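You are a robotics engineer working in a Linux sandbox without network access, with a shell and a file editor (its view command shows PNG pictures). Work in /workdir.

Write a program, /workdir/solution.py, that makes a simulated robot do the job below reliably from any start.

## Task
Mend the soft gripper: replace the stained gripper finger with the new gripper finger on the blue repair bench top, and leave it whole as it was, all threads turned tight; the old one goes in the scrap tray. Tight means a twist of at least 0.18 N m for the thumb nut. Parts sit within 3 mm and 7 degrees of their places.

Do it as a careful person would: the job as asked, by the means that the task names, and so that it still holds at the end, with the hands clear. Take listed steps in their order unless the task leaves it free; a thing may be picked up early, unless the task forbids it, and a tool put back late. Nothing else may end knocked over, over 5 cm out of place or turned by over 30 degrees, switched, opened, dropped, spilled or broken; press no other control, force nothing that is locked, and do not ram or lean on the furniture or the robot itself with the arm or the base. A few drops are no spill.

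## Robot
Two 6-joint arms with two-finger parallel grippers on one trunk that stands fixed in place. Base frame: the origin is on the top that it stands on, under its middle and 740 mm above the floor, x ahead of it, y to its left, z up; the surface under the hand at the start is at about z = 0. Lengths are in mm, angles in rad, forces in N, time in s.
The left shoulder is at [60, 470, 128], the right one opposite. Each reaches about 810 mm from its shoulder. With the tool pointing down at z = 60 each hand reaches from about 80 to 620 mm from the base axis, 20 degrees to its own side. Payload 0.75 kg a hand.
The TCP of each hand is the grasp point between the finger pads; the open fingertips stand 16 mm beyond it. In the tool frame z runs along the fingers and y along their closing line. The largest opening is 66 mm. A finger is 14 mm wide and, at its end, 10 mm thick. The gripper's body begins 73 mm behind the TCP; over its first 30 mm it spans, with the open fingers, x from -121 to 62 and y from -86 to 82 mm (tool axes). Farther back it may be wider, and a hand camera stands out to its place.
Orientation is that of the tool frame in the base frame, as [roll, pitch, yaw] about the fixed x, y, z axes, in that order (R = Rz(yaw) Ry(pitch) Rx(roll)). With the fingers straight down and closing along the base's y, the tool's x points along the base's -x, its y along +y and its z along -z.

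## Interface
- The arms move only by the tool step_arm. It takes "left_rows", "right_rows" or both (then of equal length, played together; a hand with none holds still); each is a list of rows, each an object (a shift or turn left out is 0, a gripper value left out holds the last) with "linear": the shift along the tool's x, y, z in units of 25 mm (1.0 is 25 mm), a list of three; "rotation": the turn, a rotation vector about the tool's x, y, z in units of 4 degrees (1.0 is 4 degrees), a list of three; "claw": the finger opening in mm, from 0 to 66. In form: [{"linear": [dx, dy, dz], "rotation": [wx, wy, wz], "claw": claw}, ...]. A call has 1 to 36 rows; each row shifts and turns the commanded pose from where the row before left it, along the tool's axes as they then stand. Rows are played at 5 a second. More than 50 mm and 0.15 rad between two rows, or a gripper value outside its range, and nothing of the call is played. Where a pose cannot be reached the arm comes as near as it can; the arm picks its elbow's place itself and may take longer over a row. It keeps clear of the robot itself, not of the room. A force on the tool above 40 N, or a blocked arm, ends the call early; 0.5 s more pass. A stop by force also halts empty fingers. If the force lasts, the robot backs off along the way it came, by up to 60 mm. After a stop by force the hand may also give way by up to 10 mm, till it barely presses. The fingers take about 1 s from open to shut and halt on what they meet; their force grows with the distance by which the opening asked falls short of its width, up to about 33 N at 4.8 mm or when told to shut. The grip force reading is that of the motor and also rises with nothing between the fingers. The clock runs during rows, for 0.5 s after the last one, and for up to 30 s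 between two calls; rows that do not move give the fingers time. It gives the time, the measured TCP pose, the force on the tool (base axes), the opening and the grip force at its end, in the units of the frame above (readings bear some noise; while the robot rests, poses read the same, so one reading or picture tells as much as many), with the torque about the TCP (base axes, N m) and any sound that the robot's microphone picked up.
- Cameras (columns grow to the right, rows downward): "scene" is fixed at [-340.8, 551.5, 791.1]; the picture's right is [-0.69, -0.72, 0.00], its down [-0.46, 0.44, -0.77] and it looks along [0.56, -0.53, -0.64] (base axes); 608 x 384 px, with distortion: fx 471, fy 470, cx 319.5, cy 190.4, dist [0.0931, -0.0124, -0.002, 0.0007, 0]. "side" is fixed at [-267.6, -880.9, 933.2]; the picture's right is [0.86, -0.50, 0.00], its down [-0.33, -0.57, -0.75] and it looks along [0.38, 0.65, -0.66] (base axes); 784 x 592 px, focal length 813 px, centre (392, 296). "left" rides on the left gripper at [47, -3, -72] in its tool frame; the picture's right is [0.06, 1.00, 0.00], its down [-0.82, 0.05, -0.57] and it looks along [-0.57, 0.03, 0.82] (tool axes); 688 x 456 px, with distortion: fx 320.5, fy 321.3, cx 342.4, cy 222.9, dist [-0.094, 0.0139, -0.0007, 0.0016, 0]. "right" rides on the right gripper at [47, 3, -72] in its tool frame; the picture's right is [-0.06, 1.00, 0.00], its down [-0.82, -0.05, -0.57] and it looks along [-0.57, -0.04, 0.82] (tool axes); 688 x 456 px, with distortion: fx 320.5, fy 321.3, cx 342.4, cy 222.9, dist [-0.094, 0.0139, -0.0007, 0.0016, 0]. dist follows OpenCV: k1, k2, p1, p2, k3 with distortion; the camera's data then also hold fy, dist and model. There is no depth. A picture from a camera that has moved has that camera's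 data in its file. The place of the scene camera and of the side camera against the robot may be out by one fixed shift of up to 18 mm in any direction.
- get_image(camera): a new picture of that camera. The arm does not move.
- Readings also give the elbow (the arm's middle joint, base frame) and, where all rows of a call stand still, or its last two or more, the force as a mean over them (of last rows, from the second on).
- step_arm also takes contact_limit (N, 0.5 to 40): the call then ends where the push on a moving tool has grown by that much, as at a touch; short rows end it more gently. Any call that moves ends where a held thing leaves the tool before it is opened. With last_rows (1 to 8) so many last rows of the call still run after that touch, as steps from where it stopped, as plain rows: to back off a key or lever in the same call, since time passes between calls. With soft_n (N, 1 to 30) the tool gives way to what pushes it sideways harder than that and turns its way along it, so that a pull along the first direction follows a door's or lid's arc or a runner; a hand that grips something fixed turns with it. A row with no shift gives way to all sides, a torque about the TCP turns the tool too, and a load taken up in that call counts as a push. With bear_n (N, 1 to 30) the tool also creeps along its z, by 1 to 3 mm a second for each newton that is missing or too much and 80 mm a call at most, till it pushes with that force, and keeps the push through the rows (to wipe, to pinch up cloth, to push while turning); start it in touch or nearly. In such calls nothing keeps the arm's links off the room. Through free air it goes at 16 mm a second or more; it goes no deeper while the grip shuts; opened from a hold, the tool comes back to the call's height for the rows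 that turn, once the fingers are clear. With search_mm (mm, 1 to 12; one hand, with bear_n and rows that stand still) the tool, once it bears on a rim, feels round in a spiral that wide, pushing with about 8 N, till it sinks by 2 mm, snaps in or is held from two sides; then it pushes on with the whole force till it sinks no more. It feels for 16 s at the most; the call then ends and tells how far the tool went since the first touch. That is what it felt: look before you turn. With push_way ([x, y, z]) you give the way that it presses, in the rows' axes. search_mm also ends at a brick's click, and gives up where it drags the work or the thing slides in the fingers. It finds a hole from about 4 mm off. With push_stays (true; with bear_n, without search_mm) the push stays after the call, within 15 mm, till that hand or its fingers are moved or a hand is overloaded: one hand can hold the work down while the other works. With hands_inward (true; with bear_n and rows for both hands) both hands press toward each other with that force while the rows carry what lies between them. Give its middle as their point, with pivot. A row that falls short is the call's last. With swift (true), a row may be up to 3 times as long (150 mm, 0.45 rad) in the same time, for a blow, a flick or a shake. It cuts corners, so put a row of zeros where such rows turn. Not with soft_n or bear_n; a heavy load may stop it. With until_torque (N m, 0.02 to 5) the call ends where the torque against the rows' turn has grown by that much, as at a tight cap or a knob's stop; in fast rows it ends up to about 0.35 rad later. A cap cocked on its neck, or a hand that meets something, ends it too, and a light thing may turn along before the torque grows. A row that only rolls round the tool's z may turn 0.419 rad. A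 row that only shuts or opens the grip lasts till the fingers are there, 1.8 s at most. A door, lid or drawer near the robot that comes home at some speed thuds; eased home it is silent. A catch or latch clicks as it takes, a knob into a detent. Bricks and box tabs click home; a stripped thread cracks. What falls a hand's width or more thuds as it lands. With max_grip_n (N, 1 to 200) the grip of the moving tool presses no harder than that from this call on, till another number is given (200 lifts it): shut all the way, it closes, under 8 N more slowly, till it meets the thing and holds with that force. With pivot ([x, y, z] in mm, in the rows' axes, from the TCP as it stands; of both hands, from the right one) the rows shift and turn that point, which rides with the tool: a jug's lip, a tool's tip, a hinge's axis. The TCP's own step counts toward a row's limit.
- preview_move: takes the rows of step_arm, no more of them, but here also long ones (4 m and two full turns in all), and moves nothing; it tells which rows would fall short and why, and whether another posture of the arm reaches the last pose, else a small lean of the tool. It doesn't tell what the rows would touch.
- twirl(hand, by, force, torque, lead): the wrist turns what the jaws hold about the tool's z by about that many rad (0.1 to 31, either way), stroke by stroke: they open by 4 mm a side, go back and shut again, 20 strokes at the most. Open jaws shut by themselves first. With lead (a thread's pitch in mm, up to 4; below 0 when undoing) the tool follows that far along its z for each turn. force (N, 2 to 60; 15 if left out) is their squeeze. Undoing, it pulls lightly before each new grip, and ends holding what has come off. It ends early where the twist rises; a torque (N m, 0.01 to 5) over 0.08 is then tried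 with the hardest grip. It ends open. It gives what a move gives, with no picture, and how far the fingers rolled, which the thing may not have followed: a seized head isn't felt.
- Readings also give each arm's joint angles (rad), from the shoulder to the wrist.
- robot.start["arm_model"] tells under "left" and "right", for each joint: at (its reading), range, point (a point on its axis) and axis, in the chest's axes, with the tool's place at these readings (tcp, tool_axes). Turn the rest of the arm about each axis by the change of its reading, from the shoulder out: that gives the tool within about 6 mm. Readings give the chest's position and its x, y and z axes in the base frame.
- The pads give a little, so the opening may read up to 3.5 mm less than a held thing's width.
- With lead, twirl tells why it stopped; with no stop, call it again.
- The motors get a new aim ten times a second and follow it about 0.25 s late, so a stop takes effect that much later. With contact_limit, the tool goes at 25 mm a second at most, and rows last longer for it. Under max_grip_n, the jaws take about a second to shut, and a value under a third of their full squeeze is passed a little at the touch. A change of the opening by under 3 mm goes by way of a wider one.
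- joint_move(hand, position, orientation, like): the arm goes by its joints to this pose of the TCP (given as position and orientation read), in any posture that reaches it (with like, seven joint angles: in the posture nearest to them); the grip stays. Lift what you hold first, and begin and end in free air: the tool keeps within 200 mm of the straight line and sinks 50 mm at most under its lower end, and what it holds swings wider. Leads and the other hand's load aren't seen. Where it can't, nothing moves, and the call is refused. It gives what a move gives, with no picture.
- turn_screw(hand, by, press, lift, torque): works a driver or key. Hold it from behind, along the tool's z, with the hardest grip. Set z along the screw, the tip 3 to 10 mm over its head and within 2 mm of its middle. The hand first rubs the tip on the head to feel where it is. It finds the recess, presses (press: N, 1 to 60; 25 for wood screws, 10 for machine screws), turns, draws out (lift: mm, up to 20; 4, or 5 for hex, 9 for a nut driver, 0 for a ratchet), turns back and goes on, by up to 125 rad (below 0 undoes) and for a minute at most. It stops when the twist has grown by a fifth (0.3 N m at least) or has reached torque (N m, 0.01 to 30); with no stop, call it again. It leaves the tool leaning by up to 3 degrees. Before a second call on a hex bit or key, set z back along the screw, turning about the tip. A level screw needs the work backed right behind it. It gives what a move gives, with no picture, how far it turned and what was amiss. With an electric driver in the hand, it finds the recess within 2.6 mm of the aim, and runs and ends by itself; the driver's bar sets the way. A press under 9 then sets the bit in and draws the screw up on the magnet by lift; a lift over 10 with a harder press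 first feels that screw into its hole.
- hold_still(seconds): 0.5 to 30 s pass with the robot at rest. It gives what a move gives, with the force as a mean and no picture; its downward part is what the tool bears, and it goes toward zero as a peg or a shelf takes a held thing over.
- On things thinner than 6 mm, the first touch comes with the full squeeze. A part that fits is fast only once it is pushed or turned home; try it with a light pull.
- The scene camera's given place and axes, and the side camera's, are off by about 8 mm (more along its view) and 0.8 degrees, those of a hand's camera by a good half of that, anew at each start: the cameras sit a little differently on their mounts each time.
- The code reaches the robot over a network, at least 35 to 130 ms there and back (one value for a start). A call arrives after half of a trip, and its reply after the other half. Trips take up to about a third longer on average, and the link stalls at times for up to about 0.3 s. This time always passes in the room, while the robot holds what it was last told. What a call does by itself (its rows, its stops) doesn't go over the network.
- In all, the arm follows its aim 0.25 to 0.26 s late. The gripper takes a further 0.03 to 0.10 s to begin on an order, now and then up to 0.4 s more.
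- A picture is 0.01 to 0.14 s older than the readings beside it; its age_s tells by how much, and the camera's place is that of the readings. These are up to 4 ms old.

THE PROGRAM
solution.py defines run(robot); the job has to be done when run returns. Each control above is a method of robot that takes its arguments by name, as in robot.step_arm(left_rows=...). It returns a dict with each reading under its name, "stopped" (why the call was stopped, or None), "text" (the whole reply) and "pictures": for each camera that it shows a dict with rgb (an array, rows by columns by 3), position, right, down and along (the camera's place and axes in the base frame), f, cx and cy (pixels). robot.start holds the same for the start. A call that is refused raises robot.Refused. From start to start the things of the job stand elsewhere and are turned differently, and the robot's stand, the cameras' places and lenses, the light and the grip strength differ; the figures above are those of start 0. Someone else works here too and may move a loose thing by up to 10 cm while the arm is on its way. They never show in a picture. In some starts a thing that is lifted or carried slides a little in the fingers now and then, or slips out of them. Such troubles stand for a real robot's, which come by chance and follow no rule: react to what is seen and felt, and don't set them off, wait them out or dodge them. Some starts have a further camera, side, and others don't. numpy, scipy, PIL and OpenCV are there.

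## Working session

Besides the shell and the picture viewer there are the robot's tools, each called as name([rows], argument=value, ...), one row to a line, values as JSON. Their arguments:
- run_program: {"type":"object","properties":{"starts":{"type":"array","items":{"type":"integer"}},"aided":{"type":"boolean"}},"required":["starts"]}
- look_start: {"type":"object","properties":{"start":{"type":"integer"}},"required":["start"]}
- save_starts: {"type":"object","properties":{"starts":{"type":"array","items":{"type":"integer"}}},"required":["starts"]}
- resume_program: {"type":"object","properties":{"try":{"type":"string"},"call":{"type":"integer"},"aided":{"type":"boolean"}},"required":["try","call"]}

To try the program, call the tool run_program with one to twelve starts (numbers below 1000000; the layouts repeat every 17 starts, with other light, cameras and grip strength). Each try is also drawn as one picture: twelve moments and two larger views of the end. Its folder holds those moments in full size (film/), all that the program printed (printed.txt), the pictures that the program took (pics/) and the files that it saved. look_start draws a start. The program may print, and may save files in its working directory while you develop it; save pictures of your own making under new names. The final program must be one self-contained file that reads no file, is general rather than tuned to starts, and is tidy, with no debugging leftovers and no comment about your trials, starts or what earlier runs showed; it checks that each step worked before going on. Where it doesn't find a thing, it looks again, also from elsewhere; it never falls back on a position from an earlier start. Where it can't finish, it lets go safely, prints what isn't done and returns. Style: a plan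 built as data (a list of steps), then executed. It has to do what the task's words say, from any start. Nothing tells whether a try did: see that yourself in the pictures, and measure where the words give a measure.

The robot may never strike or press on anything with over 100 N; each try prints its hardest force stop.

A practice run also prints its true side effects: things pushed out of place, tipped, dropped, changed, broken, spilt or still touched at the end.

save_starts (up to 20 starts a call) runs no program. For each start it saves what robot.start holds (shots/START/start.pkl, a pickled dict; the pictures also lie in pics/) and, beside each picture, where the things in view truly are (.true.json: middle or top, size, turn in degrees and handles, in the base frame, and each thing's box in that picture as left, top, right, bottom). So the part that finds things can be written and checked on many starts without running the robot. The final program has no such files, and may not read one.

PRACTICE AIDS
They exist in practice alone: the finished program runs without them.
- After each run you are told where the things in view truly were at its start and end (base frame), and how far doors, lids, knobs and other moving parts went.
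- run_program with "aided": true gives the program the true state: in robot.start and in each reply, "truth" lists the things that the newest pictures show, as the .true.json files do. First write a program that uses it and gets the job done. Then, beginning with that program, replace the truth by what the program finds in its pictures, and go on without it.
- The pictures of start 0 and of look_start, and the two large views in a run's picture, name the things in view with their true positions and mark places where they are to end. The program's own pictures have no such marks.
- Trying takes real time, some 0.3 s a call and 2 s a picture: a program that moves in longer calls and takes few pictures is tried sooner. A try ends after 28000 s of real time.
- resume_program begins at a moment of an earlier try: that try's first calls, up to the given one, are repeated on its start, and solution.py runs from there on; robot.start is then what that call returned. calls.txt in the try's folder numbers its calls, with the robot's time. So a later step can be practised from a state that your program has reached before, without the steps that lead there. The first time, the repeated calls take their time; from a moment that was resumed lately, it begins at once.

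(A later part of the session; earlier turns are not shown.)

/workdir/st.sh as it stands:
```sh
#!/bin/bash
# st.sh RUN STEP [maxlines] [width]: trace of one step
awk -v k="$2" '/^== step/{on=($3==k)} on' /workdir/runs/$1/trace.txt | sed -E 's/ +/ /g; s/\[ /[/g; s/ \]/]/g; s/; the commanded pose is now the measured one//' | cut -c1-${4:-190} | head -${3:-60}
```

```bash
cd /workdir && ./st.sh 023_start113 11 900 200 | cut -c1-200 | head -330
```

```text
== step 11 call 113 t=214 fit the new finger
 114 220s shift r [250. -290. 220.] gap [2.6 -0.2 1.7] [0.4 -0.6 0.1] F[-1.7 -1.7 -1.] Tz-0.02 w50.8/0
 115 222s shift l [50. 230. 220.] gap [0.7 -5.9 2.4] [-0.4 0.5 0.3] F[0.2 2.7 -0.8] Tz0.00 w66.1/0
 116 222s sight True 0.86/172 [1.6 3.1 2.7] [7.2 -1.7 -4.8]
 116 222s locate new finger 0.95/201 0.95/201 0.83/200 0.78/201 0.49/200 0.51/215 0.44/217 0.36/216 [40.2 218.4 8.2] -90.6 tilt 0.6 
 117 227s shift l [-19.8 218.4 220.] gap [0.1 0.5 1.3] [-0.1 0.3 0.1] F[0.6 2. -0.7] Tz0.04 w66.1/0
 118 227s locate new finger 0.95/201 0.95/201 0.95/201 0.57/209 0.67/201 0.65/200 0.66/201 0.63/215 0.45/215 [36.5 212.2 7.2] -90.3 tilt 0.2 
 119 227s grasp [35.2 164.7 17.] yaw -90 lean 0 open 52 room 40.3
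 120 231s jaws 51.99999999999935 [-20.1 216.8 219.1] F[1.5 1.7 0.5] Tz-0.02 w52.0/0
 121 235s shift l [35.1 164.9 130.] gap [-1.3 1.7 -2.5] [0.2 -0.3 -0.6] F[0. 0.2 1.8] Tz-0.01 w52.0/0
 122 237s shift l [35.1 164.9 72.] gap [-1.3 1.9 -0.5] [0.2 -0. 0.4] F[0.3 0.2 1.8] Tz0.03 w52.0/0
 123 237s sight True 0.82/52 0.90/95 [2.3 2.5 4.7] [7.3 1.2 -0.6]
 123 237s locate new finger 0.88/97 0.24/103 0.23/142 0.30/147 0.20/158 0.25/163 0.26/158 0.23/114 0.12/118 [37.7 222.7 12.1] -90.5 tilt 0.5 
 124 237s grasp [36.2 175.2 21.8] yaw -91 lean 1 open 52 room 44.6
 125 242s shift l [35.9 175.2 53.8] gap [-0.2 0.5 0.] [-0.5 0.3 0.] F[0.5 -0.1 1.6] Tz0.01 w52.0/0
 126 243s shift l [36. 175.2 38.8] gap [0.4 -0.2 0.3] [0.2 0. 0.1] F[0. -0.9 1.5] Tz0.03 w52.0/0
 127 245s lower l [36.2 175.2 21.8] gap [-0.2 1.3 -0.7] [0.2 -0.3 -0.4] F[0.2 0.4 0.5] Tz0.04 w52.0/0
 128 247s jaws 0 [36.7 174.5 21.6] F[-0.6 -0.1 7.4] Tz0.04 w31.2/33
 129 248s shift l [36.7 174.5 39.7] gap [-0.8 -1.7 1.2] [-0.2 0.4 0.1] F[-0.2 -0.6 -3.9] Tz-0.04 w31.2/34
 130 248s locate new finger 0.85/87 [38.2 224.4 29.5] -89.4 tilt 0.6 hold [0.6 0.1 -0.7] [-0.2 0.4] 
 131 251s shift l [178.3 212.9 39.6] gap [3.8 -2.9 -1.2] [0.1 -0.9 0.] F[-1.3 0.5 -1.3] Tz-0.04 w31.2/32
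 STOP 132 stopped in row 12 (left hand): the held thing left the tool
 133 254s settle [178.9 210.7 42.4] F[-0.2 2.3 1.3] Tz0.02 w0.0/23
 133 254s shift l [178.3 212.9 39.9] gap [-0.5 2.2 -2.5] [0.5 -0.1 8.1] F[-0.2 2.3 1.3] Tz0.02 w0.0/23
 the left hand was stopped on its way
 the new finger is no longer in the jaws
 134 256s jaws 12.0 [177.9 210.3 42.3] F[0. 0.6 1.9] Tz-0.03 w11.9/0
 135 258s shift l [177.9 210.3 130.] gap [-1.1 1.7 4.9] [-0.4 -0.3 -0.3] F[-0.3 -0.5 -2.5] Tz0.00 w11.9/0
 136 259s jaws 66.0 [178.9 208.5 126.5] F[-0.1 -0.5 -2.] Tz-0.02 w65.9/0
 137 261s shift l [116.7 213.3 220.] gap [0.4 3. -2.8] [-0.4 0.4 0.5] F[0.1 0. -1.7] Tz-0.01 w65.9/0
 138 261s sight True 0.83/381 [1. 3.6 3.] [5.3 -3.3 -2.2]
 138 261s locate new finger 0.97/202 0.97/202 0.81/200 0.52/202 0.44/199 0.44/200 0.48/202 0.47/215 [136.4 233.2 10.3] -36.6 tilt 1.5 
 139 265s shift l [76.4 233.2 220.] gap [-0.9 -1.2 -2.2] [0.6 0. -0.] F[0.6 -2.7 -0.3] Tz-0.01 w65.9/0
 140 265s locate new finger 0.96/203 0.96/203 0.96/203 0.80/202 0.54/202 0.45/201 0.46/202 0.46/202 0.49/215 [135.2 230.4 10.2] -36.5 tilt 1.6 
 141 265s grasp [172.9 201.1 18.3] yaw -37 lean 2 open 52 room 25.5
 142 268s jaws 51.9999999999973 [77.2 235.1 221.9] F[0.6 -1.9 -0.3] Tz-0.04 w52.2/0
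 143 271s shift l [173.9 200. 130.] gap [3.5 0.3 4.1] [-0.9 -0.4 -0.3] F[-0.6 1.1 0.2] Tz0.03 w52.2/0
 144 272s shift l [173.9 200. 73.2] gap [0.7 -0.3 -0.5] [-0.4 -0.1 0.1] F[-0.7 0.4 1.4] Tz0.04 w52.2/0
 145 272s locate new finger 0.08/114 NONE 1 
 the new finger is not seen from close by
 146 275s shift l [173.2 200.2 130.] gap [-1.2 0.4 2.5] [0.2 -0.1 0.1] F[0.7 0.1 -2.7] Tz0.01 w52.2/0
 147 276s jaws 66.0 [174.4 199.7 129.3] F[0.8 -2. -0.7] Tz0.03 w66.1/0
 148 278s shift l [75.2 230.4 220.] gap [-1.3 -0.9 1.4] [-0.3 0.3 0.1] F[0.9 -0.3 -1.6] Tz-0.02 w66.1/0
 149 278s locate new finger 0.00/203 0.91/152 0.71/146 0.43/172 0.80/157 0.92/138 0.51/172 0.41/145 0.30/178 [41.5 230.3 6.] -34.9 tilt 2.2 
 150 282s shift l [-18.5 230.3 220.] gap [0.8 -3.5 -0.1] [0.2 0.4 -0.] F[1.1 2.1 -2.6] Tz-0.01 w66.1/0
 151 282s sight True 0.89/91 [3. 2. 3.] [2.5 -6.7 -4.8]
 151 282s locate new finger 0.95/203 0.96/203 0.93/203 0.71/237 0.37/216 0.46/201 0.46/201 0.41/201 0.47/201 [42.5 232.9 9.5] -34.3 tilt 1.1 
 152 282s grasp [81.2 205.2 18.4] yaw -34 lean 1 open 52 room 38.6
 153 286s jaws 51.99999999999167 [-16.7 237.1 218.2] F[1.3 1.2 -0.5] Tz-0.01 w51.8/0
 154 289s shift l [81.2 204.1 130.] gap [-0.4 -1.2 -4.9] [1. -0.3 0.1] F[-0.8 0.1 2.] Tz-0.02 w51.8/0
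 155 290s shift l [81.2 204.1 73.4] gap [0.7 1.1 -0.9] [0.1 -0.2 -0.3] F[0.2 0.1 1.5] Tz0.05 w51.8/0
 156 290s locate new finger 0.88/114 0.22/108 0.27/169 0.54/167 0.28/170 0.22/109 0.27/162 0.31/143 0.42/108 [41.8 236.7 7.5] -36.5 tilt 1.1 
 157 290s grasp [79.4 207.8 16.6] yaw -36 lean 1 open 52 room 42.1
 158 295s shift l [79.5 208.4 48.6] gap [-0.3 -1.5 0.6] [-0.2 0.2 0.2] F[-0.2 -0.8 0.8] Tz-0.06 w51.8/0
 159 296s shift l [79.5 208.1 33.6] gap [0.3 1.1 -0.7] [-0.2 -0. 0.] F[-0.4 -0.4 1.8] Tz-0.03 w51.8/0
 160 298s lower l [79.4 207.8 16.6] gap [0.6 -0.1 0.4] [0.3 -0.1 0.1] F[-1.1 -0.3 2.2] Tz0.03 w51.8/0
 161 299s jaws 0 [79.5 207.7 16.1] F[-0.1 0.7 1.] Tz0.01 w31.2/33
 162 301s shift l [79.5 207.7 40.] gap [-0.6 1.2 0.4] [0.1 -0. 0.] F[0. -0.8 -3.6] Tz-0.01 w31.2/34
 163 301s locate new finger 0.82/84 [40.8 235.4 31.3] -35.4 tilt 0.4 hold [1.2 -0.3 -1.4] [-1.2 -1.2] 
 164 303s shift l [178.3 212.9 39.4] gap [1.3 -1.5 0.1] [-0.3 -0.3 -0.1] F[-1.2 1.8 0.] Tz-0.04 w31.2/33
 165 305s shift l [178.3 212.9 39.6] gap [-0.4 1.5 -0.1] [0.2 0.2 0.1] F[1.8 -3. -0.9] Tz0.00 w31.2/33
 166 307s shift l [178.7 211.4 118.7] gap [-1.4 2.9 1.4] [-0.4 0.1 -0.1] F[0.3 -1.1 -3.] Tz0.00 w31.2/34
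 STOP 167 stopped in row 10 (left hand): the held thing left the tool
 TEXT ['heard: thud']
 168 310s settle [182. -20.2 107.5] F[1.3 -3.6 0.3] Tz-0.01 w0.0/25
 168 310s shift l [182. -44.8 118.7] gap [0. -24.6 11.2] [-1.1 -0.6 -0.2] F[1.3 -3.6 0.3] Tz-0.01 w0.0/25
 the left hand was stopped on its way
 the new finger is no longer in the jaws
 169 311s jaws 12.0 [181.7 -19.2 107.5] F[0. 2. -1.1] Tz-0.02 w12.0/0
 170 313s shift l [181.7 -19.2 130.] gap [-0.4 -0.9 5.9] [-0.7 -0.4 -0.] F[-0.7 -0.7 -2.3] Tz0.01 w12.0/0
 171 314s jaws 66.0 [182.5 -19.4 126.7] F[1.6 -5.7 1.3] Tz-0.01 w65.7/0
 172 317s shift l [121.1 94.2 220.] gap [-0.3 5.5 -11.] [0.9 0.2 0.5] F[0.5 -4.5 0.6] Tz0.00 w65.7/0
 173 317s sight True 0.88/442 [1.1 3.3 2.8] [4.7 -3.4 -3.2]
 173 317s locate new finger 0.35/191 0.91/208 0.91/208 0.92/210 0.92/210 0.87/206 0.87/206 0.86/204 0.31/145 [133.9 124.2 16.5] 13.9 tilt 88.2 
 174 321s shift l [73.9 124.2 220.] gap [0.9 -1.7 -2.9] [0.3 0.3 -0.2] F[0.5 -4. 1.9] Tz-0.01 w65.7/0
 175 321s sight True 0.90/320 [1.6 3.1 3.1] [4.5 -3.7 -3.7]
 175 321s locate new finger 0.92/210 0.52/238 0.92/208 0.92/208 0.82/220 0.88/207 0.81/204 0.81/204 0.65/203 0.15/122 [137. 123.6 12.9] 13.4 tilt 93.8 
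 176 321s grasp [183.2 134.6 19.7] yaw 13 lean 0 open 42 room 4.0
 177 326s jaws 42.09901679501324 [73.7 127.5 222.2] F[0.1 -3.7 1.2] Tz0.03 w41.8/0
 178 328s shift l [183.2 134.6 130.] gap [-0.4 -2.4 -6.8] [1.5 -0. -0.2] F[0. -0.5 1.5] Tz-0.03 w41.8/0
 179 330s shift l [183.2 134.6 74.7] gap [0.1 -0.1 -0.3] [-0. -0.1 -0.2] F[0.5 -0.1 1.8] Tz0.04 w41.8/0
 180 330s sight True 0.67/168 [1.3 2.7 4.8] [5.3 -4.4 -0.5]
 180 330s locate new finger 0.92/129 0.38/181 0.30/164 0.53/177 0.22/170 0.45/179 0.25/188 0.25/187 0.55/169 0.00/0 [136.9 124.4 16.5] 13.5 tilt 92.5 
 181 330s grasp [183.1 135.6 21.2] yaw 14 lean 0 open 41 room 5.5
 182 335s shift l [183.1 135.6 53.2] gap [0.8 1.4 0.9] [0.2 0.1 0.5] F[-0.3 0. 1.1] Tz0.01 w41.8/0
 183 336s shift l [183.1 135.6 38.2] gap [-0.9 -0.3 -1.] [-0.3 0. -0.1] F[-0.5 -0.5 1.8] Tz-0.02 w41.8/0
 184 338s lower l [183.1 135.6 21.2] gap [0.2 -0.6 0.] [0. -0.1 -0.3] F[0.3 -0.6 1.] Tz0.00 w41.8/0
 185 339s jaws 0 [182.2 135.7 20.8] F[0.7 -0.1 6.1] Tz0.05 w19.6/32
 186 341s shift l [182.2 135.7 43.7] gap [-0.6 0.4 2.3] [-0.4 -0.1 -0.1] F[0.7 -0.5 -3.4] Tz0.00 w19.6/33
 187 341s locate new finger 0.86/43 [135.7 122.6 37.1] 14.5 tilt 91.7 hold [1.3 9.5 4.2] [0.5 57.3] 
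 189 344s shift l [178.3 212.9 43.9] gap [0.5 1.2 -5.] [0.4 0.3 -0.1] F[1.4 -3.3 -0.7] Tz0.00 w19.6/33
 190 348s shift l [178.3 212.9 53.3] gap [-0.7 -0. 1.9] [0.3 0.1 0.1] F[-3.3 2.5 0.] Tz-0.03 w19.6/33
 191 349s shift l [175.3 245.1 55.3] gap [-0.4 1.7 0.5] [-0. -0.5 -0.1] F[2.5 -3.8 -1.4] Tz0.00 w19.6/33
 192 349s locate new finger 0.64/41 NONE 1 
 192 349s locate new finger 0.89/44 0.90/43 0.90/43 0.45/42 0.56/46 0.58/48 0.54/153 0.31/16 0.51/145 0.22/54 [134.4 215.1 46.5] 40.2 tilt 37.2 hold [2.5 9.9 5.6] [2. 57.3] 
 193 352s lower l [179.6 241.4 31.3] gap [0.4 -1.6 -3.1] [0.3 -0.1 0.2] F[-1. 1.6 2.7] Tz0.07 w19.9/32
 194 353s settle [179.2 243. 34.3] F[0.3 -2.8 -1.7] Tz0.01 w19.9/33
 195 354s jaws 39.9 [179.1 243.6 35.7] F[0.4 -1. 3.1] Tz-0.01 w38.9/0
 196 357s shift l [203.7 218.1 63.3] gap [-0.9 -0.7 -1.7] [0.3 0.5 -0.1] F[-1.6 2.5 0.7] Tz0.02 w39.6/0
 197 359s shift l [204.6 218.7 130.] gap [-1.2 0.4 2.6] [-0.5 -0.7 0.3] F[-0.5 -0.7 -2.] Tz-0.01 w39.6/0
 198 364s shift l [77.9 215. 220.] gap [-0.7 1.3 -4.5] [-0. 1.1 -0.5] F[-0.2 -3.2 2.3] Tz0.05 w39.6/0
 199 364s locate new finger 0.33/167 0.34/208 0.90/169 0.84/192 0.92/168 0.54/171 0.37/181 0.40/192 0.83/209 [144.1 235.3 14.2] 36.9 tilt 98.7 
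 200 364s grasp [181.6 263.6 11.6] yaw 37 lean 0 open 45 room 70.9
 201 367s jaws 44.6801568917064 [78.5 213.7 223.9] F[0.3 -3.3 2.1] Tz0.01 w44.8/0
 202 369s shift l [181.6 263.6 130.] gap [2. -1.5 -4.1] [1. -0. 0.3] F[-1.2 0.8 2.3] Tz0.01 w44.8/0
 203 371s shift l [181.6 263.6 66.6] gap [-0.3 0.6 -1.] [0.2 -0.1 0.4] F[-0.9 -0.7 1.8] Tz0.03 w44.8/0
 204 371s locate new finger 0.93/127 0.18/131 0.39/179 0.24/192 0.23/170 0.29/131 0.28/131 0.53/180 0.29/126 [136.7 236.6 16.8] 37.8 tilt 92.1 
 205 371s grasp [174.2 265.7 19.8] yaw 38 lean 0 open 41 room 73.0
 206 374s jaws 41.136647659965405 [181.6 263.7 65.9] F[-0.5 -0.7 0.6] Tz0.00 w40.6/0
 207 376s shift l [174.2 265.7 51.8] gap [-1.7 -0.3 1.4] [-0.4 -0. -0.] F[0.2 0.5 1.4] Tz0.01 w40.6/0
 208 378s shift l [174.2 265.7 36.8] gap [2.2 -0.1 0.4] [0.2 -0.1 -0.3] F[0.1 -0.5 1.5] Tz0.03 w40.6/0
 209 379s shift l [174.2 265.7 36.8] gap [-1.1 -0.9 0.3] [0.1 -0.1 0.2] F[-2.2 2.5 -0.7] Tz-0.02 w40.6/0
 210 380s lower l [174.2 265.7 19.8] gap [-0.5 0.2 -1.4] [-0.1 0.1 -0.] F[0.3 0.2 1.] Tz0.06 w40.6/0
 211 382s jaws 0 [174.3 265.4 20.7] F[0.3 0.3 6.8] Tz0.07 w20.0/32
 212 383s shift l [174.3 265.4 42.1] gap [0.5 -0.1 0.8] [0.2 0.1 -0.1] F[0.7 0.2 -2.1] Tz-0.03 w20.0/33
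 213 383s locate new finger 0.84/44 [134.4 234.5 37.1] 37.7 tilt 91.6 hold [2.7 9.7 4.7] [-0.3 57.3] 
 215 386s shift l [178.3 212.9 41.5] gap [-0.4 -0.4 1.2] [-0.3 -0.1 -0.2] F[-0.8 3.1 0.] Tz-0.01 w20.0/33
 216 387s shift l [178.8 213.3 53.5] gap [-1. 1.8 0.7] [-0.1 -0.1 0.1] F[0.9 0. -3.1] Tz0.00 w20.0/33
 217 391s shift l [178.3 212.9 53.5] gap [0.4 -0.5 -1.3] [0.5 0.5 0.4] F[-2. 2.3 0.2] Tz-0.03 w20.0/33
 218 392s shift l [159.8 258.7 55.5] gap [1.1 1.1 0.8] [-0.1 -0.4 -0.] F[2. -3.1 -3.4] Tz0.02 w20.0/33
 219 392s locate new finger 0.87/41 [137.3 211.7 52.4] 69.7 tilt 38.0 hold [3.1 9.8 4.4] [-0. 57.3] 
 220 395s lower l [159.7 259.1 31.5] gap [-0.8 -0.2 -2.9] [0.2 0.2 -0.3] F[0.4 -0.9 0.4] Tz-0.05 w20.0/34
 221 396s settle [160.5 259.5 34.5] F[0.6 -0.3 -1.6] Tz0.02 w20.0/33
 222 397s jaws 40.0 [160.1 259.7 35.3] F[0.1 -0.2 -0.6] Tz0.04 w40.0/0
 223 400s shift l [193.1 246.6 63.1] gap [-0.7 1.9 -3.5] [0.7 0.3 -0.] F[-1.8 1.7 0.] Tz0.03 w39.7/0
 224 402s shift l [193.7 244.7 130.] gap [-2.1 1.2 0.4] [-0. 0.1 -0.1] F[1.6 -0.4 -2.3] Tz0.02 w39.7/0
 225 408s shift l [79.4 213.5 220.] gap [-1.3 0. -1.3] [-0.3 0.9 -0.3] F[0.5 -1.8 -0.3] Tz0.01 w39.7/0
 226 408s locate new finger 0.58/177 0.40/176 0.70/169 0.75/172 0.89/193 0.74/195 0.64/192 0.44/187 0.75/204 [132.7 225.3 17.8] 70.8 tilt 91.4 
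 227 408s grasp [148.2 270.2 21.4] yaw 71 lean 0 open 41 room 86.7
 228 411s jaws 40.770658525634026 [79.2 213.3 221.4] F[0.2 -3.3 0.1] Tz0.00 w40.7/0
 229 415s shift l [148.2 270.2 130.] gap [1.1 -0.7 -3.8] [0.4 -0.4 0.4] F[0.7 -1.8 1.3] Tz0.00 w40.7/0
 230 417s shift l [148.2 270.2 76.4] gap [-0. -0.7 1.7] [-0.4 -0.1 -0.2] F[-0.5 0.5 1.7] Tz0.00 w40.7/0
 231 417s locate new finger 0.93/130 0.28/134 0.25/165 0.41/178 0.23/191 0.53/175 0.28/137 0.29/139 0.12/179 [129.1 226.4 16.5] 68.5 tilt 92.4 
 232 417s grasp [146.5 270.6 20.5] yaw 68 lean 0 open 41 room 85.8
 233 420s shift l [146.5 270.6 52.5] gap [-0.2 -0.2 1.3] [0. 0. -0.3] F[0.1 0.1 2.1] Tz0.01 w40.7/0
 234 422s shift l [146.5 270.6 37.5] gap [0.2 0.6 -0.9] [0. -0. -0.1] F[-1.1 -0.4 1.9] Tz0.03 w40.7/0
 235 424s lower l [146.5 270.6 20.5] gap [0.3 -0.1 -0.1] [0. -0. 0.2] F[-0.8 -0.2 1.9] Tz0.01 w40.7/0
 236 425s jaws 0 [145.7 270.9 19.8] F[0.2 -0.3 3.3] Tz-0.05 w19.9/33
 237 426s shift l [145.7 270.9 40.2] gap [-0. -1.2 0.2] [-0.2 0.2 -0.3] F[-0.2 0.6 -2.4] Tz-0.03 w19.9/33
 238 426s locate new finger 0.84/42 [126.5 225.3 36.5] 67.0 tilt 91.8 hold [2.9 9.6 3.7] [-1.5 57.2] 
 240 429s shift l [178.3 212.9 44.] gap [0.8 1.9 1.8] [0.2 -0.1 0.6] F[-1. 2.3 -0.6] Tz-0.02 w19.9/33
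 241 430s shift l [177.5 211. 53.5] gap [-0.8 0.7 -0.2] [-0.2 -0.1 -0.1] F[1. -0.3 -3.4] Tz-0.05 w19.9/33
 242 433s shift l [178.3 212.9 53.5] gap [-0.5 1.3 -1.2] [0.1 0.3 -0.] F[-2.5 2.2 0.] Tz-0.01 w19.9/33
 243 434s shift l [159.6 259.2 55.5] gap [0.5 0.8 0.6] [-0.1 -0.4 -0.] F[2.5 -2.7 -2.4] Tz0.00 w19.9/33
 244 434s locate new finger 0.87/43 [137.9 212.3 53.5] 69.3 tilt 38.6 hold [3. 9.7 3.8] [-1.1 57.3] 
 245 436s lower l [159.5 259.3 31.5] gap [-0.3 0.6 -1.2] [0.4 0.4 0.1] F[0.2 -0.4 0.8] Tz0.01 w19.9/33
 246 437s settle [160. 258.9 32.7] F[0.1 1. -1.4] Tz0.01 w19.9/34
 247 438s jaws 39.9 [158.7 259.5 34.8] F[-1.8 2.7 2.3] Tz0.06 w38.8/0
 248 442s shift l [191.7 246.6 62.5] gap [-1.3 0.3 -2.5] [0.6 0.4 -0.] F[0.7 1.2 -0.5] Tz-0.05 w39.8/0
 249 444s shift l [193. 246.2 130.] gap [-2. 2. -0.7] [0.3 0.2 0.2] F[-0.1 -0.4 -2.2] Tz0.01 w39.8/0
 250 449s shift l [78.7 212.9 220.] gap [0. 1. -1.9] [-0.1 1. -0.2] F[-0.3 -3.1 1.3] Tz-0.03 w39.8/0
 251 449s locate new finger 0.60/174 0.46/174 0.83/170 0.71/167 0.89/193 0.46/200 0.87/194 0.77/194 0.76/191 [131.8 223.8 19.] 69.9 tilt 91.4 
 252 449s grasp [148.1 268.5 22.9] yaw 70 lean 0 open 41 room 88.2
 253 452s jaws 40.801987614699 [78.9 212. 221.8] F[0.3 -1.9 1.3] Tz-0.01 w40.4/0
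 254 456s shift l [148.1 268.5 130.] gap [1.1 -0.8 -2.1] [-0. -0.5 0.5] F[1.1 -3.2 0.9] Tz-0.03 w40.4/0
 255 458s shift l [148.1 268.5 77.9] gap [-0.9 0.2 -2.5] [1.1 0.4 -0.3] F[0.6 -0.3 1.] Tz0.02 w40.4/0
 256 458s locate new finger 0.92/133 0.39/202 0.27/155 0.42/178 0.20/204 0.19/207 0.55/171 0.28/145 0.46/165 [129.5 226. 16.9] 67.7 tilt 92.7 
 257 458s grasp [147.5 270. 20.4] yaw 68 lean 0 open 41 room 85.7
 258 462s shift l [147.5 270. 52.4] gap [-0.1 -0.6 0.3] [-0.2 0.3 0.2] F[0.3 0.1 2.2] Tz-0.02 w40.4/0
 259 464s shift l [147.5 270. 37.4] gap [-0.3 -0.5 -0.4] [-0.2 -0.1 -0.2] F[-0.4 0.3 2.1] Tz-0.04 w40.4/0
< truncated lines 161-178 >
...s 40.64296197095266 [78.3 211.3 221.8] F[0. -2.4 1.] Tz-0.03 w40.4/0
 279 498s shift l [150. 268. 130.] gap [0.5 -1.3 -1.4] [0.4 -0.4 0.3] F[0.4 -2. 1.4] Tz0.00 w40.4/0
 280 500s shift l [150. 268. 76.6] gap [1.2 -0.3 -2.] [0.6 0.3 -0.4] F[-0.6 0.7 0.6] Tz0.02 w40.4/0
 281 500s locate new finger 0.88/132 0.27/134 0.43/197 0.52/178 0.33/100 0.22/202 0.11/191 0.16/181 0.46/177 [130.1 224.8 17.1] 66.9 tilt 93.6 
 282 500s grasp [148.7 268.5 20.7] yaw 67 lean 0 open 42 room 86.0
 283 504s jaws 41.98290231058421 [148.7 268.5 78.] F[-1.4 -0.2 1.4] Tz0.01 w41.6/0
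 284 506s shift l [148.7 268.5 52.7] gap [-1. 0.3 -0.8] [-0.1 0. -0.1] F[-0.3 0.4 2.2] Tz0.03 w41.6/0
 285 507s shift l [148.7 268.5 37.7] gap [-0.1 -0.3 0.1] [0.1 0.1 -0.1] F[-0.2 0.6 2.1] Tz0.03 w41.6/0
 286 509s lower l [148.7 268.5 20.7] gap [0.1 0.1 1.4] [-0.1 0. 0.1] F[-0.5 0.1 2.3] Tz0.02 w41.6/0
 287 510s jaws 0 [148.8 268.7 18.7] F[0.8 -1.5 3.8] Tz0.07 w19.7/33
 288 512s shift l [148.8 268.7 39.3] gap [-0.4 0. -0.9] [0.2 -0.1 -0.] F[0.6 -1.3 -3.3] Tz0.00 w19.7/33
 289 512s locate new finger 0.84/43 [129.1 222.4 38.5] 65.8 tilt 92.8 hold [2.8 9.4 2.7] [-0.8 57.2] 
 291 514s shift l [178.3 212.9 42.5] gap [2.1 0.6 1.9] [0. 0. 0.4] F[-0.9 2.1 0.2] Tz-0.01 w19.7/33
 292 515s shift l [176.3 212.3 53.4] gap [-1.3 1.1 -0.1] [-0.1 -0. -0.1] F[0.5 -0.7 -2.9] Tz-0.03 w19.7/33
 293 518s shift l [178.3 212.9 53.4] gap [-0.8 -0.6 -0.9] [0.2 0.4 -0.1] F[-2.8 2.9 -0.7] Tz-0.03 w19.7/33
 294 520s shift l [159.7 258.9 55.4] gap [-0.3 2. -0.9] [-0.2 -0.5 -0.2] F[1.3 -2.9 -2.1] Tz0.00 w19.7/33
 295 520s locate new finger 0.85/43 [138.8 211.1 55.1] 68.1 tilt 39.2 hold [2.8 9.5 2.8] [-0.5 57.3] 
 296 522s lower l [159.6 258.9 31.4] gap [0.1 -0.2 -0.3] [0.4 0.2 -0.1] F[-0.5 0.1 1.4] Tz0.02 w19.7/33
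 297 523s settle [159.5 259.3 31.6] F[-0.1 -0.2 -2.2] Tz-0.01 w19.7/33
 298 525s jaws 39.7 [157.7 259.6 34.6] F[-1.4 1.6 8.8] Tz-0.02 w37.9/0
 299 528s shift l [190.4 245.7 62.2] gap [-0.8 1. -1.1] [0.9 0.7 0.1] F[-2.9 1.6 -0.2] Tz0.04 w39.5/0
 300 530s shift l [191.2 244.7 130.] gap [-2.9 0.9 0.7] [-0.1 -0.2 -0.1] F[0.5 -1.1 -3.7] Tz-0.03 w39.5/0
 the new finger does not get well into the hand
 301 533s shift l [194.2 243.8 129.3] gap [3.1 -0. -2.7] [-0.3 -0. -0.1] F[1.9 -3.5 1.2] Tz-0.02 w39.5/0
 302 534s jaws 66.0 [191.8 243.9 132.4] F[1.5 -2.1 1.5] Tz-0.02 w65.8/0
 303 538s shift l [78.4 213.5 220.] gap [-1.7 0.9 -1.8] [0.4 0.8 -0.1] F[-0.1 1.5 -1.8] Tz-0.01 w65.8/0
 304 538s locate new finger 0.34/202 0.43/200 0.87/203 0.73/201 0.68/207 0.69/208 0.81/208 0.74/210 0.41/202 [130.7 226.5 20.2] 68.3 tilt 91.4 
 305 538s grasp [148.2 270.5 20.6] yaw 68 lean 0 open 41 room 85.9
 306 542s jaws 40.78847416535804 [80.5 212.6 222.2] F[-0.6 2.1 -1.6] Tz-0.01 w40.4/0
 307 546s shift l [148.2 270.5 130.] gap [0.8 -2.1 -4.6] [0.8 -0. 0.5] F[0.9 -1.8 -0.1] Tz0.01 w40.4/0
 308 548s shift l [148.2 270.5 75.6] gap [-1.4 0.5 2.4] [-0.3 -0. -0.4] F[0.9 0.4 2.1] Tz0.02 w40.4/0
 309 548s locate new finger 0.92/130 0.12/135 0.25/155 0.40/178 0.25/193 0.56/173 0.25/120 0.21/183 0.27/114 [127.2 227.1 17.2] 67.2 tilt 91.9 
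 310 548s grasp [145.6 270.9 20.5] yaw 67 lean 0 open 41 room 85.8
 311 552s shift l [145.6 270.9 52.5] gap [0.6 -0.3 -1.3] [-0.4 -0.1 0.1] F[0.6 -0.7 1.1] Tz0.02 w40.4/0
 312 553s shift l [145.6 270.9 37.5] gap [-0.7 -0.6 -0.4] [0.2 -0.2 0.1] F[0. -0.7 1.5] Tz0.00 w40.4/0
 313 555s lower l [145.6 270.9 20.5] gap [-0.2 0.7 0.] [0.3 0. 0.] F[0.1 -0.1 1.3] Tz0.02 w40.4/0
 314 557s jaws 0 [145.4 271. 19.3] F[0.4 -0.8 4.4] Tz0.00 w19.7/33
 315 558s shift l [145.4 271. 39.9] gap [-1.2 0.2 0.4] [-0. 0.3 -0.2] F[0.2 -0.4 -4.1] Tz-0.03 w19.7/33
 316 558s locate new finger 0.86/43 [126.3 224.4 37.] 66.0 tilt 91.8 hold [2.8 9.8 3.] [-1.5 57.3] 
 318 561s shift l [178.3 212.9 42.7] gap [1.5 1. 0.9] [-0. 0.2 0.2] F[-0.5 2.1 -1.8] Tz0.00 w19.7/33
 319 562s shift l [176.9 212. 53.4] gap [-0.5 0.1 1.3] [-0.1 -0.2 -0.1] F[-0.2 -0.7 -3.9] Tz0.01 w19.7/33
 320 565s shift l [178.3 212.9 53.4] gap [-0.5 1.2 -0.8] [0. 0.1 0.] F[-0.9 0.1 -0.1] Tz-0.05 w19.7/33
 321 566s shift l [159.8 259.1 55.4] gap [-0.1 0.4 -0.7] [0. -0.1 0.] F[2.4 -3.3 -2.6] Tz0.03 w19.7/33
 322 566s locate new finger 0.87/42 [138.6 212.7 55.3] 68.4 tilt 38.6 hold [2.9 9.7 3.] [-1.2 57.3] 
 323 569s lower l [159.7 259.1 31.4] gap [0.7 -0.4 -1.6] [-0. -0. -0.1] F[0.2 0. 1.] Tz0.01 w19.7/33
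 324 570s settle [159.1 259.7 33.] F[2.1 -1.7 -1.5] Tz-0.02 w19.7/33
 325 571s jaws 39.7 [158.1 260.2 35.] F[-0.3 -0.1 4.7] Tz0.00 w39.2/0
 326 574s shift l [191. 246.5 62.5] gap [-0.4 0.8 -2.3] [0.7 0.5 0.1] F[-2.3 1. 0.4] Tz0.03 w39.4/0
 327 576s shift l [191.4 245.7 130.] gap [-1.7 0.2 1.3] [-0.3 -0.4 -0.3] F[0.7 0.5 -2.2] Tz0.00 w39.4/0
 328 582s shift l [77.8 213.7 220.] gap [1.1 1.8 -2.7] [-0.3 1.1 -0.1] F[-0.6 -2.4 0.4] Tz0.03 w39.4/0
 329 582s locate new finger 0.57/174 0.47/174 0.84/179 0.89/191 0.82/168 0.75/190 0.34/180 0.86/196 0.53/193 [131.2 225.7 20.4] 67.8 tilt 91.3 
 330 582s grasp [149.1 269.6 20.9] yaw 68 lean 0 open 41 room 86.2
 331 586s jaws 40.71106834766749 [76.6 212. 223.2] F[0.4 -1.7 1.9] Tz-0.04 w40.7/0
 332 590s shift l [149.1 269.6 130.] gap [0.9 -0.5 -0.6] [0.6 -0.3 0.2] F[1.1 -2.6 0.8] Tz0.00 w40.7/0
 333 591s shift l [149.1 269.6 75.9] gap [-0.2 -1.4 -4.3] [0.5 0.3 -0.3] F[-0.1 0.5 1.6] Tz0.01 w40.7/0
 334 591s locate new finger 0.89/130 0.35/178 0.52/174 0.46/179 0.52/164 0.24/190 0.19/182 0.23/189 0.29/133 [129.3 227. 17.5] 66.5 tilt 93.4 
 335 591s grasp [148.2 270.6 20.3] yaw 67 lean 0 open 42 room 85.6
 336 596s shift l [148.2 270.6 52.3] gap [-0.3 0.6 0.5] [0.1 -0.1 0.1] F[0.4 0.3 2.1] Tz0.06 w40.7/0
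 337 597s shift l [148.2 270.6 37.3] gap [0.7 -0.7 -0.3] [-0. -0.2 0.4] F[0.6 0. 2.] Tz0.01 w40.7/0
 338 599s lower l [148.2 270.6 20.3] gap [-1.2 0.6 0.2] [-0.3 0.3 -0.1] F[-0.3 -0.7 2.2] Tz0.00 w40.7/0
 339 600s jaws 0 [149.4 270.2 19.7] F[-0.3 -0.5 5.5] Tz0.01 w20.0/33
 340 602s shift l [149.4 270.2 40.8] gap [0.4 -0.6 -0.9] [0.1 -0. -0.] F[0.7 -1. -3.4] Tz-0.03 w19.8/33
 341 602s locate new finger 0.82/42 [128.5 224.3 39.5] 65.4 tilt 92.9 hold [3.2 9.5 3.5] [-1. 57.2] 
 343 604s shift l [178.3 212.9 41.9] gap [-1. 0.3 2.4] [0.2 0.2 0.1] F[-1.7 2.9 -0.9] Tz-0.03 w19.8/32
 344 606s shift l [179.4 212.7 53.4] gap [-0.6 0.7 0.7] [-0.2 -0.1 -0.3] F[1.1 -0.3 -2.8] Tz-0.01 w19.8/33
 345 608s shift l [178.3 212.9 53.4] gap [0.9 2.1 -0.8] [0.1 0.1 0.2] F[-1.5 2. 1.] Tz-0.03 w19.8/33
 346 610s shift l [160.3 259.1 55.4] gap [0.9 1. -0.3] [-0.2 -0.3 -0.2] F[2.6 -3.1 -2.7] Tz0.02 w19.8/33
 347 610s locate new finger 0.83/42 [137.5 212. 54.4] 68.3 tilt 39.2 hold [3.4 9.5 3.6] [-0.8 57.3] 
 348 613s lower l [160.4 259.2 31.4] gap [-2.3 -1.6 -2.3] [0.4 0.5 -0.1] F[0.1 0.2 1.5] Tz-0.01 w19.8/33
 349 613s settle [163.5 261.4 33.8] F[1. -0.8 -1.9] Tz0.03 w19.8/33
 350 615s jaws 39.8 [163.5 262.3 35.] F[-1.2 -0.2 1.9] Tz0.02 w39.1/0
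 351 618s shift l [196. 248.5 62.9] gap [-3.7 0.5 -3.] [0.8 0.6 -0.] F[-2.3 2.2 0.4] Tz0.06 w39.4/0
 352 620s shift l [199.7 247.9 130.] gap [-1.6 0.7 0.4] [0.3 -0.2 0.3] F[-0.2 -0.3 -2.7] Tz0.03 w39.4/0
 353 625s shift l [81.5 215.4 220.] gap [-0.4 0.5 -1.7] [-0.5 1.1 -0.7] F[0.6 -1.7 1.1] Tz-0.01 w39.4/0
 354 625s locate new finger 0.56/174 0.48/174 0.91/192 0.82/170 0.83/169 0.75/190 0.81/196 0.81/198 0.46/196 [136. 227.7 20.5] 66.5 tilt 91.2 
 355 625s grasp [154.9 271.2 21.5] yaw 66 lean 0 open 41 room 86.8
 356 629s jaws 40.682317592667914 [81.4 214.9 221.7] F[-0.7 -2.1 1.2] Tz0.00 w40.8/0
 357 633s shift l [154.9 271.2 130.] gap [1.7 -1.4 -1.2] [0.1 -0.4 0.6] F[1.7 -2.3 1.] Tz-0.01 w40.8/0
 358 634s shift l [154.9 271.2 76.5] gap [-0.4 1. -3.8] [1. 0.3 0.1] F[-0.1 -0.9 1.3] Tz0.01 w40.8/0
 359 634s locate new finger 0.91/133 0.35/205 0.54/176 0.44/176 0.56/150 0.15/182 0.13/184 0.19/206 0.29/145 [133.9 229.1 17.2] 65.2 tilt 93.1 
 360 634s grasp [153.7 272.2 20.2] yaw 65 lean 0 open 42 room 85.5
 361 639s shift l [153.7 272.2 52.2] gap [-0.6 0.1 0.3] [-0.2 0.3 -0.1] F[0.3 0.7 2.3] Tz0.01 w40.8/0
 362 640s shift l [153.7 272.2 37.2] gap [0.9 -0. 0.9] [-0.2 -0.2 -0.] F[0.7 0.2 2.1] Tz-0.02 w40.8/0
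 363 642s lower l [153.7 272.2 20.2] gap [-0.2 -0.4 0.2] [0.1 0.2 -0.] F[0.5 -1.8 1.8] Tz0.03 w40.8/0
 364 644s jaws 0 [153.9 273.6 19.7] F[0.1 -1. 3.8] Tz0.03 w19.7/33
 365 645s shift l [153.9 273.6 40.9] gap [-0.7 0.4 -0.5] [0.4 0.1 -0.] F[-0.1 -0.3 -3.3] Tz-0.02 w19.8/33
 366 645s locate new finger 0.75/41 [131.8 226.4 39.2] 63.2 tilt 93.2 hold [4.3 9.5 3.6] [-1.8 57.2] 
 368 648s shift l [178.3 212.9 40.5] gap [1.1 0.2 1.9] [-0.1 -0.1 0.] F[-1. 3.1 -0.8] Tz0.00 w19.8/33
 369 649s shift l [177.3 212.7 53.4] gap [-1. 0.5 -0.3] [0.1 0.1 0.] F[0.5 -1. -3.1] Tz-0.02 w19.8/33
 370 652s shift l [178.3 212.9 53.4] gap [-0.6 0.6 -0.7] [0.1 0.4 0.1] F[-2.1 3.8 -0.4] Tz-0.03 w19.8/33
 371 653s shift l [162.5 259.4 55.4] gap [1.6 0.3 -1.6] [-0.3 -0.5 0.] F[3.1 -2.2 -2.9] Tz0.00 w19.8/33
 372 653s locate new finger 0.87/41 [136.6 212.5 55.8] 66.0 tilt 39.2 hold [4.7 9.5 3.6] [-1.2 57.3] 
 373 656s lower l [162.6 259.8 31.4] gap [-1.8 1.2 -1.] [0.5 0.3 0.1] F[0.2 0.2 2.2] Tz0.02 w19.8/33
 374 657s settle [165.2 259.2 32.6] F[-2. 1.3 0.3] Tz0.01 w19.8/33
 375 658s jaws 39.8 [164.3 259.7 34.7] F[-3.8 3.2 7.] Tz0.01 w38.6/0
 376 661s shift l [196.6 245. 62.4] gap [-1.3 1.1 -0.5] [0.6 0.1 -0.1] F[-2.7 2.5 1.2] Tz0.02 w39.8/0
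 377 663s shift l [197.9 244. 130.] gap [-2. -0. 1.8] [-0.4 -0.2 -0.1] F[0.3 -0.1 -2.8] Tz0.01 w39.8/0
 378 669s shift l [80.8 212.7 220.] gap [0.1 2.8 -1.8] [-0.3 0.8 0.1] F[0.4 -3. 0.9] Tz-0.01 w39.8/0
 379 669s locate new finger 0.56/172 0.47/168 0.70/189 0.84/169 0.81/172 0.79/191 0.64/189 0.82/194 0.38/187 [140.6 222.4 9.6] -117.5 tilt 109.9 
 380 669s grasp [119. 180.2 9.8] yaw -117 lean 0 open 50 room 21.5
 381 673s jaws 49.730470982134236 [80.8 210.1 221.8] F[0. -2.3 0.8] Tz0.01 w49.5/0
 382 678s shift l [119. 180.2 130.] gap [0.9 -0.7 0.9] [0.1 -0.2 -0.4] F[0.1 0.8 1.7] Tz0.05 w49.5/0
 383 680s shift l [119. 180.2 64.8] gap [0.4 -0.1 -0.4] [-0.1 0.3 0.4] F[-0.1 -0.4 1.2] Tz0.01 w49.5/0
 384 680s locate new finger 0.60/131 0.36/133 0.45/156 0.68/173 0.41/156 0.43/153 0.33/167 0.36/133 0.36/154 [104.2 177. 0.5] 64.0 tilt 100.4 
 385 680s grasp [124.4 218.8 14.3] yaw -116 lean 0 open 46 room 37.0
 386 684s jaws 45.56454837121828 [118.8 181.5 64.5] F[-0.1 -0.7 1.5] Tz0.03 w45.7/0
 387 686s shift l [118.8 181.5 130.] gap [-0.6 0.1 1.4] [-0.1 -0.1 -0.1] F[-0.5 0.5 -2.7] Tz-0.03 w45.7/0
 388 687s shift l [124.4 218.8 130.] gap [-0.8 3.4 -2.2] [0.3 0. 0.] F[1. -4. -0.1] Tz0.01 w45.7/0
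 389 688s shift l [124.4 218.8 69.3] gap [-1. -0.7 0.4] [-0.1 0.1 -0.1] F[0.6 0.5 0.7] Tz0.02 w45.7/0
 390 688s locate new finger 0.71/217 0.48/215 0.70/216 0.78/199 0.45/176 0.67/217 0.23/209 0.80/175 0.32/167 [119.8 203.8 7.] 63.9 tilt 93.6 
 391 688s grasp [140.2 245.6 20.3] yaw -116 lean 0 open 42 room 46.7
 392 692s jaws 41.9899871678615 [125.3 219.7 68.2] F[-1.1 0.5 1.7] Tz0.00 w42.0/0
 393 694s shift l [125.3 219.7 130.] gap [-1.2 2.3 0.5] [-0. -0. -0.3] F[-0.4 -0.4 -2.5] Tz-0.03 w42.0/0
 394 695s shift l [140.2 245.6 130.] gap [-0.5 0.6 -1.3] [0.4 -0.1 -0.] F[0.6 -2.9 -0.2] Tz-0.04 w42.0/0
 395 696s shift l [140.2 245.6 75.3] gap [1. -0.5 0.2] [-0.2 0.2 -0.] F[0. -0.8 1.4] Tz0.04 w42.0/0
 396 696s locate new finger 0.77/217 0.49/167 0.80/216 0.87/217 0.70/217 0.66/216 0.77/217 0.76/216 0.42/167 [130.4 223.9 16.9] 64.7 tilt 86.7 
 397 696s grasp [150.8 266.9 20.7] yaw -115 lean 0 open 42 room 49.7
 398 700s jaws 41.8321159506428 [139.1 246.5 74.6] F[0.7 0.3 1.6] Tz0.05 w42.0/0
 399 702s shift l [139.1 246.5 130.] gap [-0.7 1.2 1.4] [0.1 -0.1 0.1] F[1.3 -0.8 -3.4] Tz-0.01 w42.0/0
 400 702s shift l [150.8 266.9 130.] gap [-0.7 1.4 -1.5] [0.4 0.3 0.1] F[0.9 -3.8 -0.8] Tz-0.02 w42.0/0
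 401 704s shift l [150.8 266.9 75.7] gap [-0.2 -1.5 -0.] [-0.4 -0.4 -0.1] F[0.7 0. 1.8] Tz0.00 w42.0/0
 402 704s locate new finger 0.77/217 0.42/169 0.73/138 0.91/141 0.72/217 0.73/217 0.41/217 0.29/201 0.35/169 [131.2 225. 15.3] 64.0 tilt 89.8 
 403 704s grasp [152.1 267.6 19.2] yaw -116 lean 0 open 40 room 50.2
 404 708s jaws 40.11236584433179 [150.8 268.9 74.3] F[-0.4 -0.6 1.4] Tz0.02 w39.5/0
 405 710s shift l [152.1 267.6 51.2] gap [0.7 -0.6 0.8] [-0.2 -0.2 -0.2] F[-0.2 -0.1 1.6] Tz0.04 w39.5/0
 406 711s shift l [152.1 267.6 36.2] gap [-0. 0.9 -0.9] [0.1 0.1 0.2] F[-0.8 -0.2 1.4] Tz0.04 w39.5/0
 407 713s lower l [152.1 267.6 19.2] gap [-0.4 -0.6 0.4] [0.1 0.1 0.3] F[-0.5 -0.3 1.9] Tz0.04 w39.5/0
 408 714s jaws 0 [152.4 268.5 18.1] F[0. -0.9 4.4] Tz0.05 w19.7/33
 409 716s shift l [152.4 268.5 39.6] gap [-0.9 -0.1 0.5] [-0.2 0.2 -0.] F[0.6 -0.8 -3.5] Tz-0.06 w19.7/33
 410 716s locate new finger 0.93/114 [129.6 222.4 37.8] 62.8 tilt 90.1 hold [-4.3 -10.1 1.3] [1.1 -57.3] 
 412 719s shift l [178.3 212.9 38.] gap [-0.6 0.2 0.6] [0.1 0.1 -0.3] F[-0.9 2.5 -0.3] Tz-0.05 w19.7/33
 413 720s shift l [178.9 212.8 73.2] gap [0.9 2.2 1.4] [0. -0.2 -0.2] F[0.7 -1.1 -3.8] Tz0.00 w19.7/33
 414 727s shift l [178.3 212.9 73.2] gap [0.2 2.3 -1.1] [-0.3 -0.7 0.3] F[3. -1.2 -1.9] Tz-0.07 w19.7/33
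 415 729s shift l [91.9 182.3 55.4] gap [-0.9 -0.7 0.9] [-0.1 0.8 0.1] F[2.6 -2.1 -2.6] Tz-0.11 w19.7/33
 416 729s locate new finger 0.89/113 [138.8 159.2 55.3] 154.5 tilt 38.9 hold [-4. -10. 1.1] [0.9 -57.3] 
 417 732s lower l [92. 181.9 31.4] gap [-0.6 0.1 -3.1] [0.7 0.4 -0.3] F[-0.3 -0.1 1.7] Tz0.04 w19.7/33
 418 732s settle [94.4 180.9 36.1] F[1.6 -0.9 -2.5] Tz-0.05 w19.7/33
 419 734s jaws 39.7 [94.3 180.7 36.6] F[1.1 0. -2.5] Tz0.01 w39.8/0
 420 736s shift l [109.1 213.3 63.9] gap [-2.7 2.8 -6.] [1.2 0.6 -0.2] F[2. -2. -2.4] Tz0.01 w39.8/0
 421 738s shift l [111.8 210.6 130.] gap [2.7 -1.7 4.2] [-0.4 -0.4 -0.1] F[0.3 -1.1 -3.] Tz0.08 w39.8/0
 422 742s shift l [80.7 157.8 220.] gap [-4.6 -0.6 -1.2] [0.5 0.6 0.1] F[0.9 3.2 -1.3] Tz0.00 w39.8/0
 423 742s locate new finger 0.44/216 0.34/190 0.88/218 0.89/220 0.68/204 0.45/202 0.73/203 0.50/202 0.37/198 [134.2 144. 34.5] 154.9 tilt 94.5 
 424 742s grasp [91.9 163.7 47.6] yaw 155 lean 0 open 42 room 57.1
 425 746s jaws 42.46382987502412 [84.9 158.4 221.7] F[-0.4 2.8 -2.9] Tz-0.02 w42.7/0
 427 756s shift l [91.9 163.7 130.] gap [0.2 1.3 2.6] [-1. 0.1 -0.7] F[-0.7 -2.1 0.6] Tz0.04 w42.7/0
 428 757s shift l [91.9 163.7 102.6] gap [0.7 -1. -4.3] [0.9 0.2 0.4] F[0.6 -0.2 0.7] Tz0.00 w42.7/0
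 429 757s locate new finger 0.94/135 0.46/154 0.51/169 0.22/169 0.18/164 0.51/174 0.29/160 0.61/164 0.13/165 [131.2 142.8 18.2] 152.0 tilt 92.1 
 430 757s grasp [89.3 165. 25.1] yaw 152 lean 0 open 41 room 48.1
 431 760s jaws 41.148194571994395 [91.4 165.1 106.4] F[-0.6 1.2 0.6] Tz0.01 w41.3/0
 432 761s shift l [89.3 165. 80.1] gap [-0.6 0.8 1.1] [-0.2 -0.1 -0.3] F[0.5 0. 1.8] Tz0.03 w41.3/0
 433 761s locate new finger 0.89/134 0.29/115 0.48/196 0.21/181 0.35/104 0.18/216 0.23/164 0.52/179 0.17/216 [129.5 142.6 17.5] 151.6 tilt 93.9 
 434 761s grasp [87.7 165.1 23.5] yaw 152 lean 0 open 42 room 46.5
 435 766s shift l [87.7 165.1 55.5] gap [-0.9 -1.3 1.4] [0.1 0. 0.] F[0.2 -0.4 2.4] Tz0.01 w41.3/0
```

```bash
cd /workdir && cat x.py | head -40; cat xp.sh; cat t30.py; cat build.sh; ls runs/023_start113 | head -40; sed -n 218,226p runs/023_start113/calls.txt | cut -c1-200
```

```text
RESUME=('014_start4',11)
def EXPERIMENT(job):
    h=job.hands['left']; R=_R; th=job.things['new']
    job.take(h,th); job.lower_onto_stud(h,job.base.yaw)
    r=R.preview_move(left_rows=[{}]); print('PREVIEW',r['text'],{k:v for k,v in r.items() if k not in('text','pictures','truth')})
    r=R.preview_move(left_rows=[{'linear':[0,0,-30]}]); print('PREVIEW',r['text'])
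    print(h.read('position'),h.read('force'))
    try:
        r=R.joint_move(hand='left',position=h.read('position').tolist(),orientation=h.read('orientation').tolist(),like=h.read('joint angles').tolist()); print('JM',r['text']); h.reply=r
    except R.Refused as e: print('refused',e)
    h.forget_command()
    job.let_go(h); h.rise()
#!/bin/bash
cd /workdir; cat src/[1-4]*.py devlog.py "$@" > solution.py
exec(open('dev.py').read())
import sys
L,P=load(sys.argv[1]+'/')
ims=[]
for c in P:
    if str(c.tag) in sys.argv[2:]:
        ims.append(cv2.resize(c.rgb,None,fx=1.4,fy=1.4,interpolation=cv2.INTER_CUBIC))
sheet(ims,2)
#!/bin/bash
# build.sh -> final program;  build.sh trace.py [x.py] -> with development tracing
cd /workdir; cat src/*.py "$@" > solution.py; python3 -c "import ast;ast.parse(open('solution.py').read())"
calls.txt
film
film.png
log.pkl
pics
printed.txt
solution.py
step0.pkl
step1.pkl
step10.pkl
step11.pkl
step2.pkl
step3.pkl
step4.pkl
step5.pkl
step6.pkl
step7.pkl
step8.pkl
step9.pkl
trace.txt
218 392.2 s step_arm
219 392.3 s get_image
220 394.9 s step_arm
221 395.7 s joint_move
222 396.9 s step_arm
223 400.0 s step_arm
224 402.0 s step_arm
225 407.6 s step_arm
226 407.7 s get_image
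```

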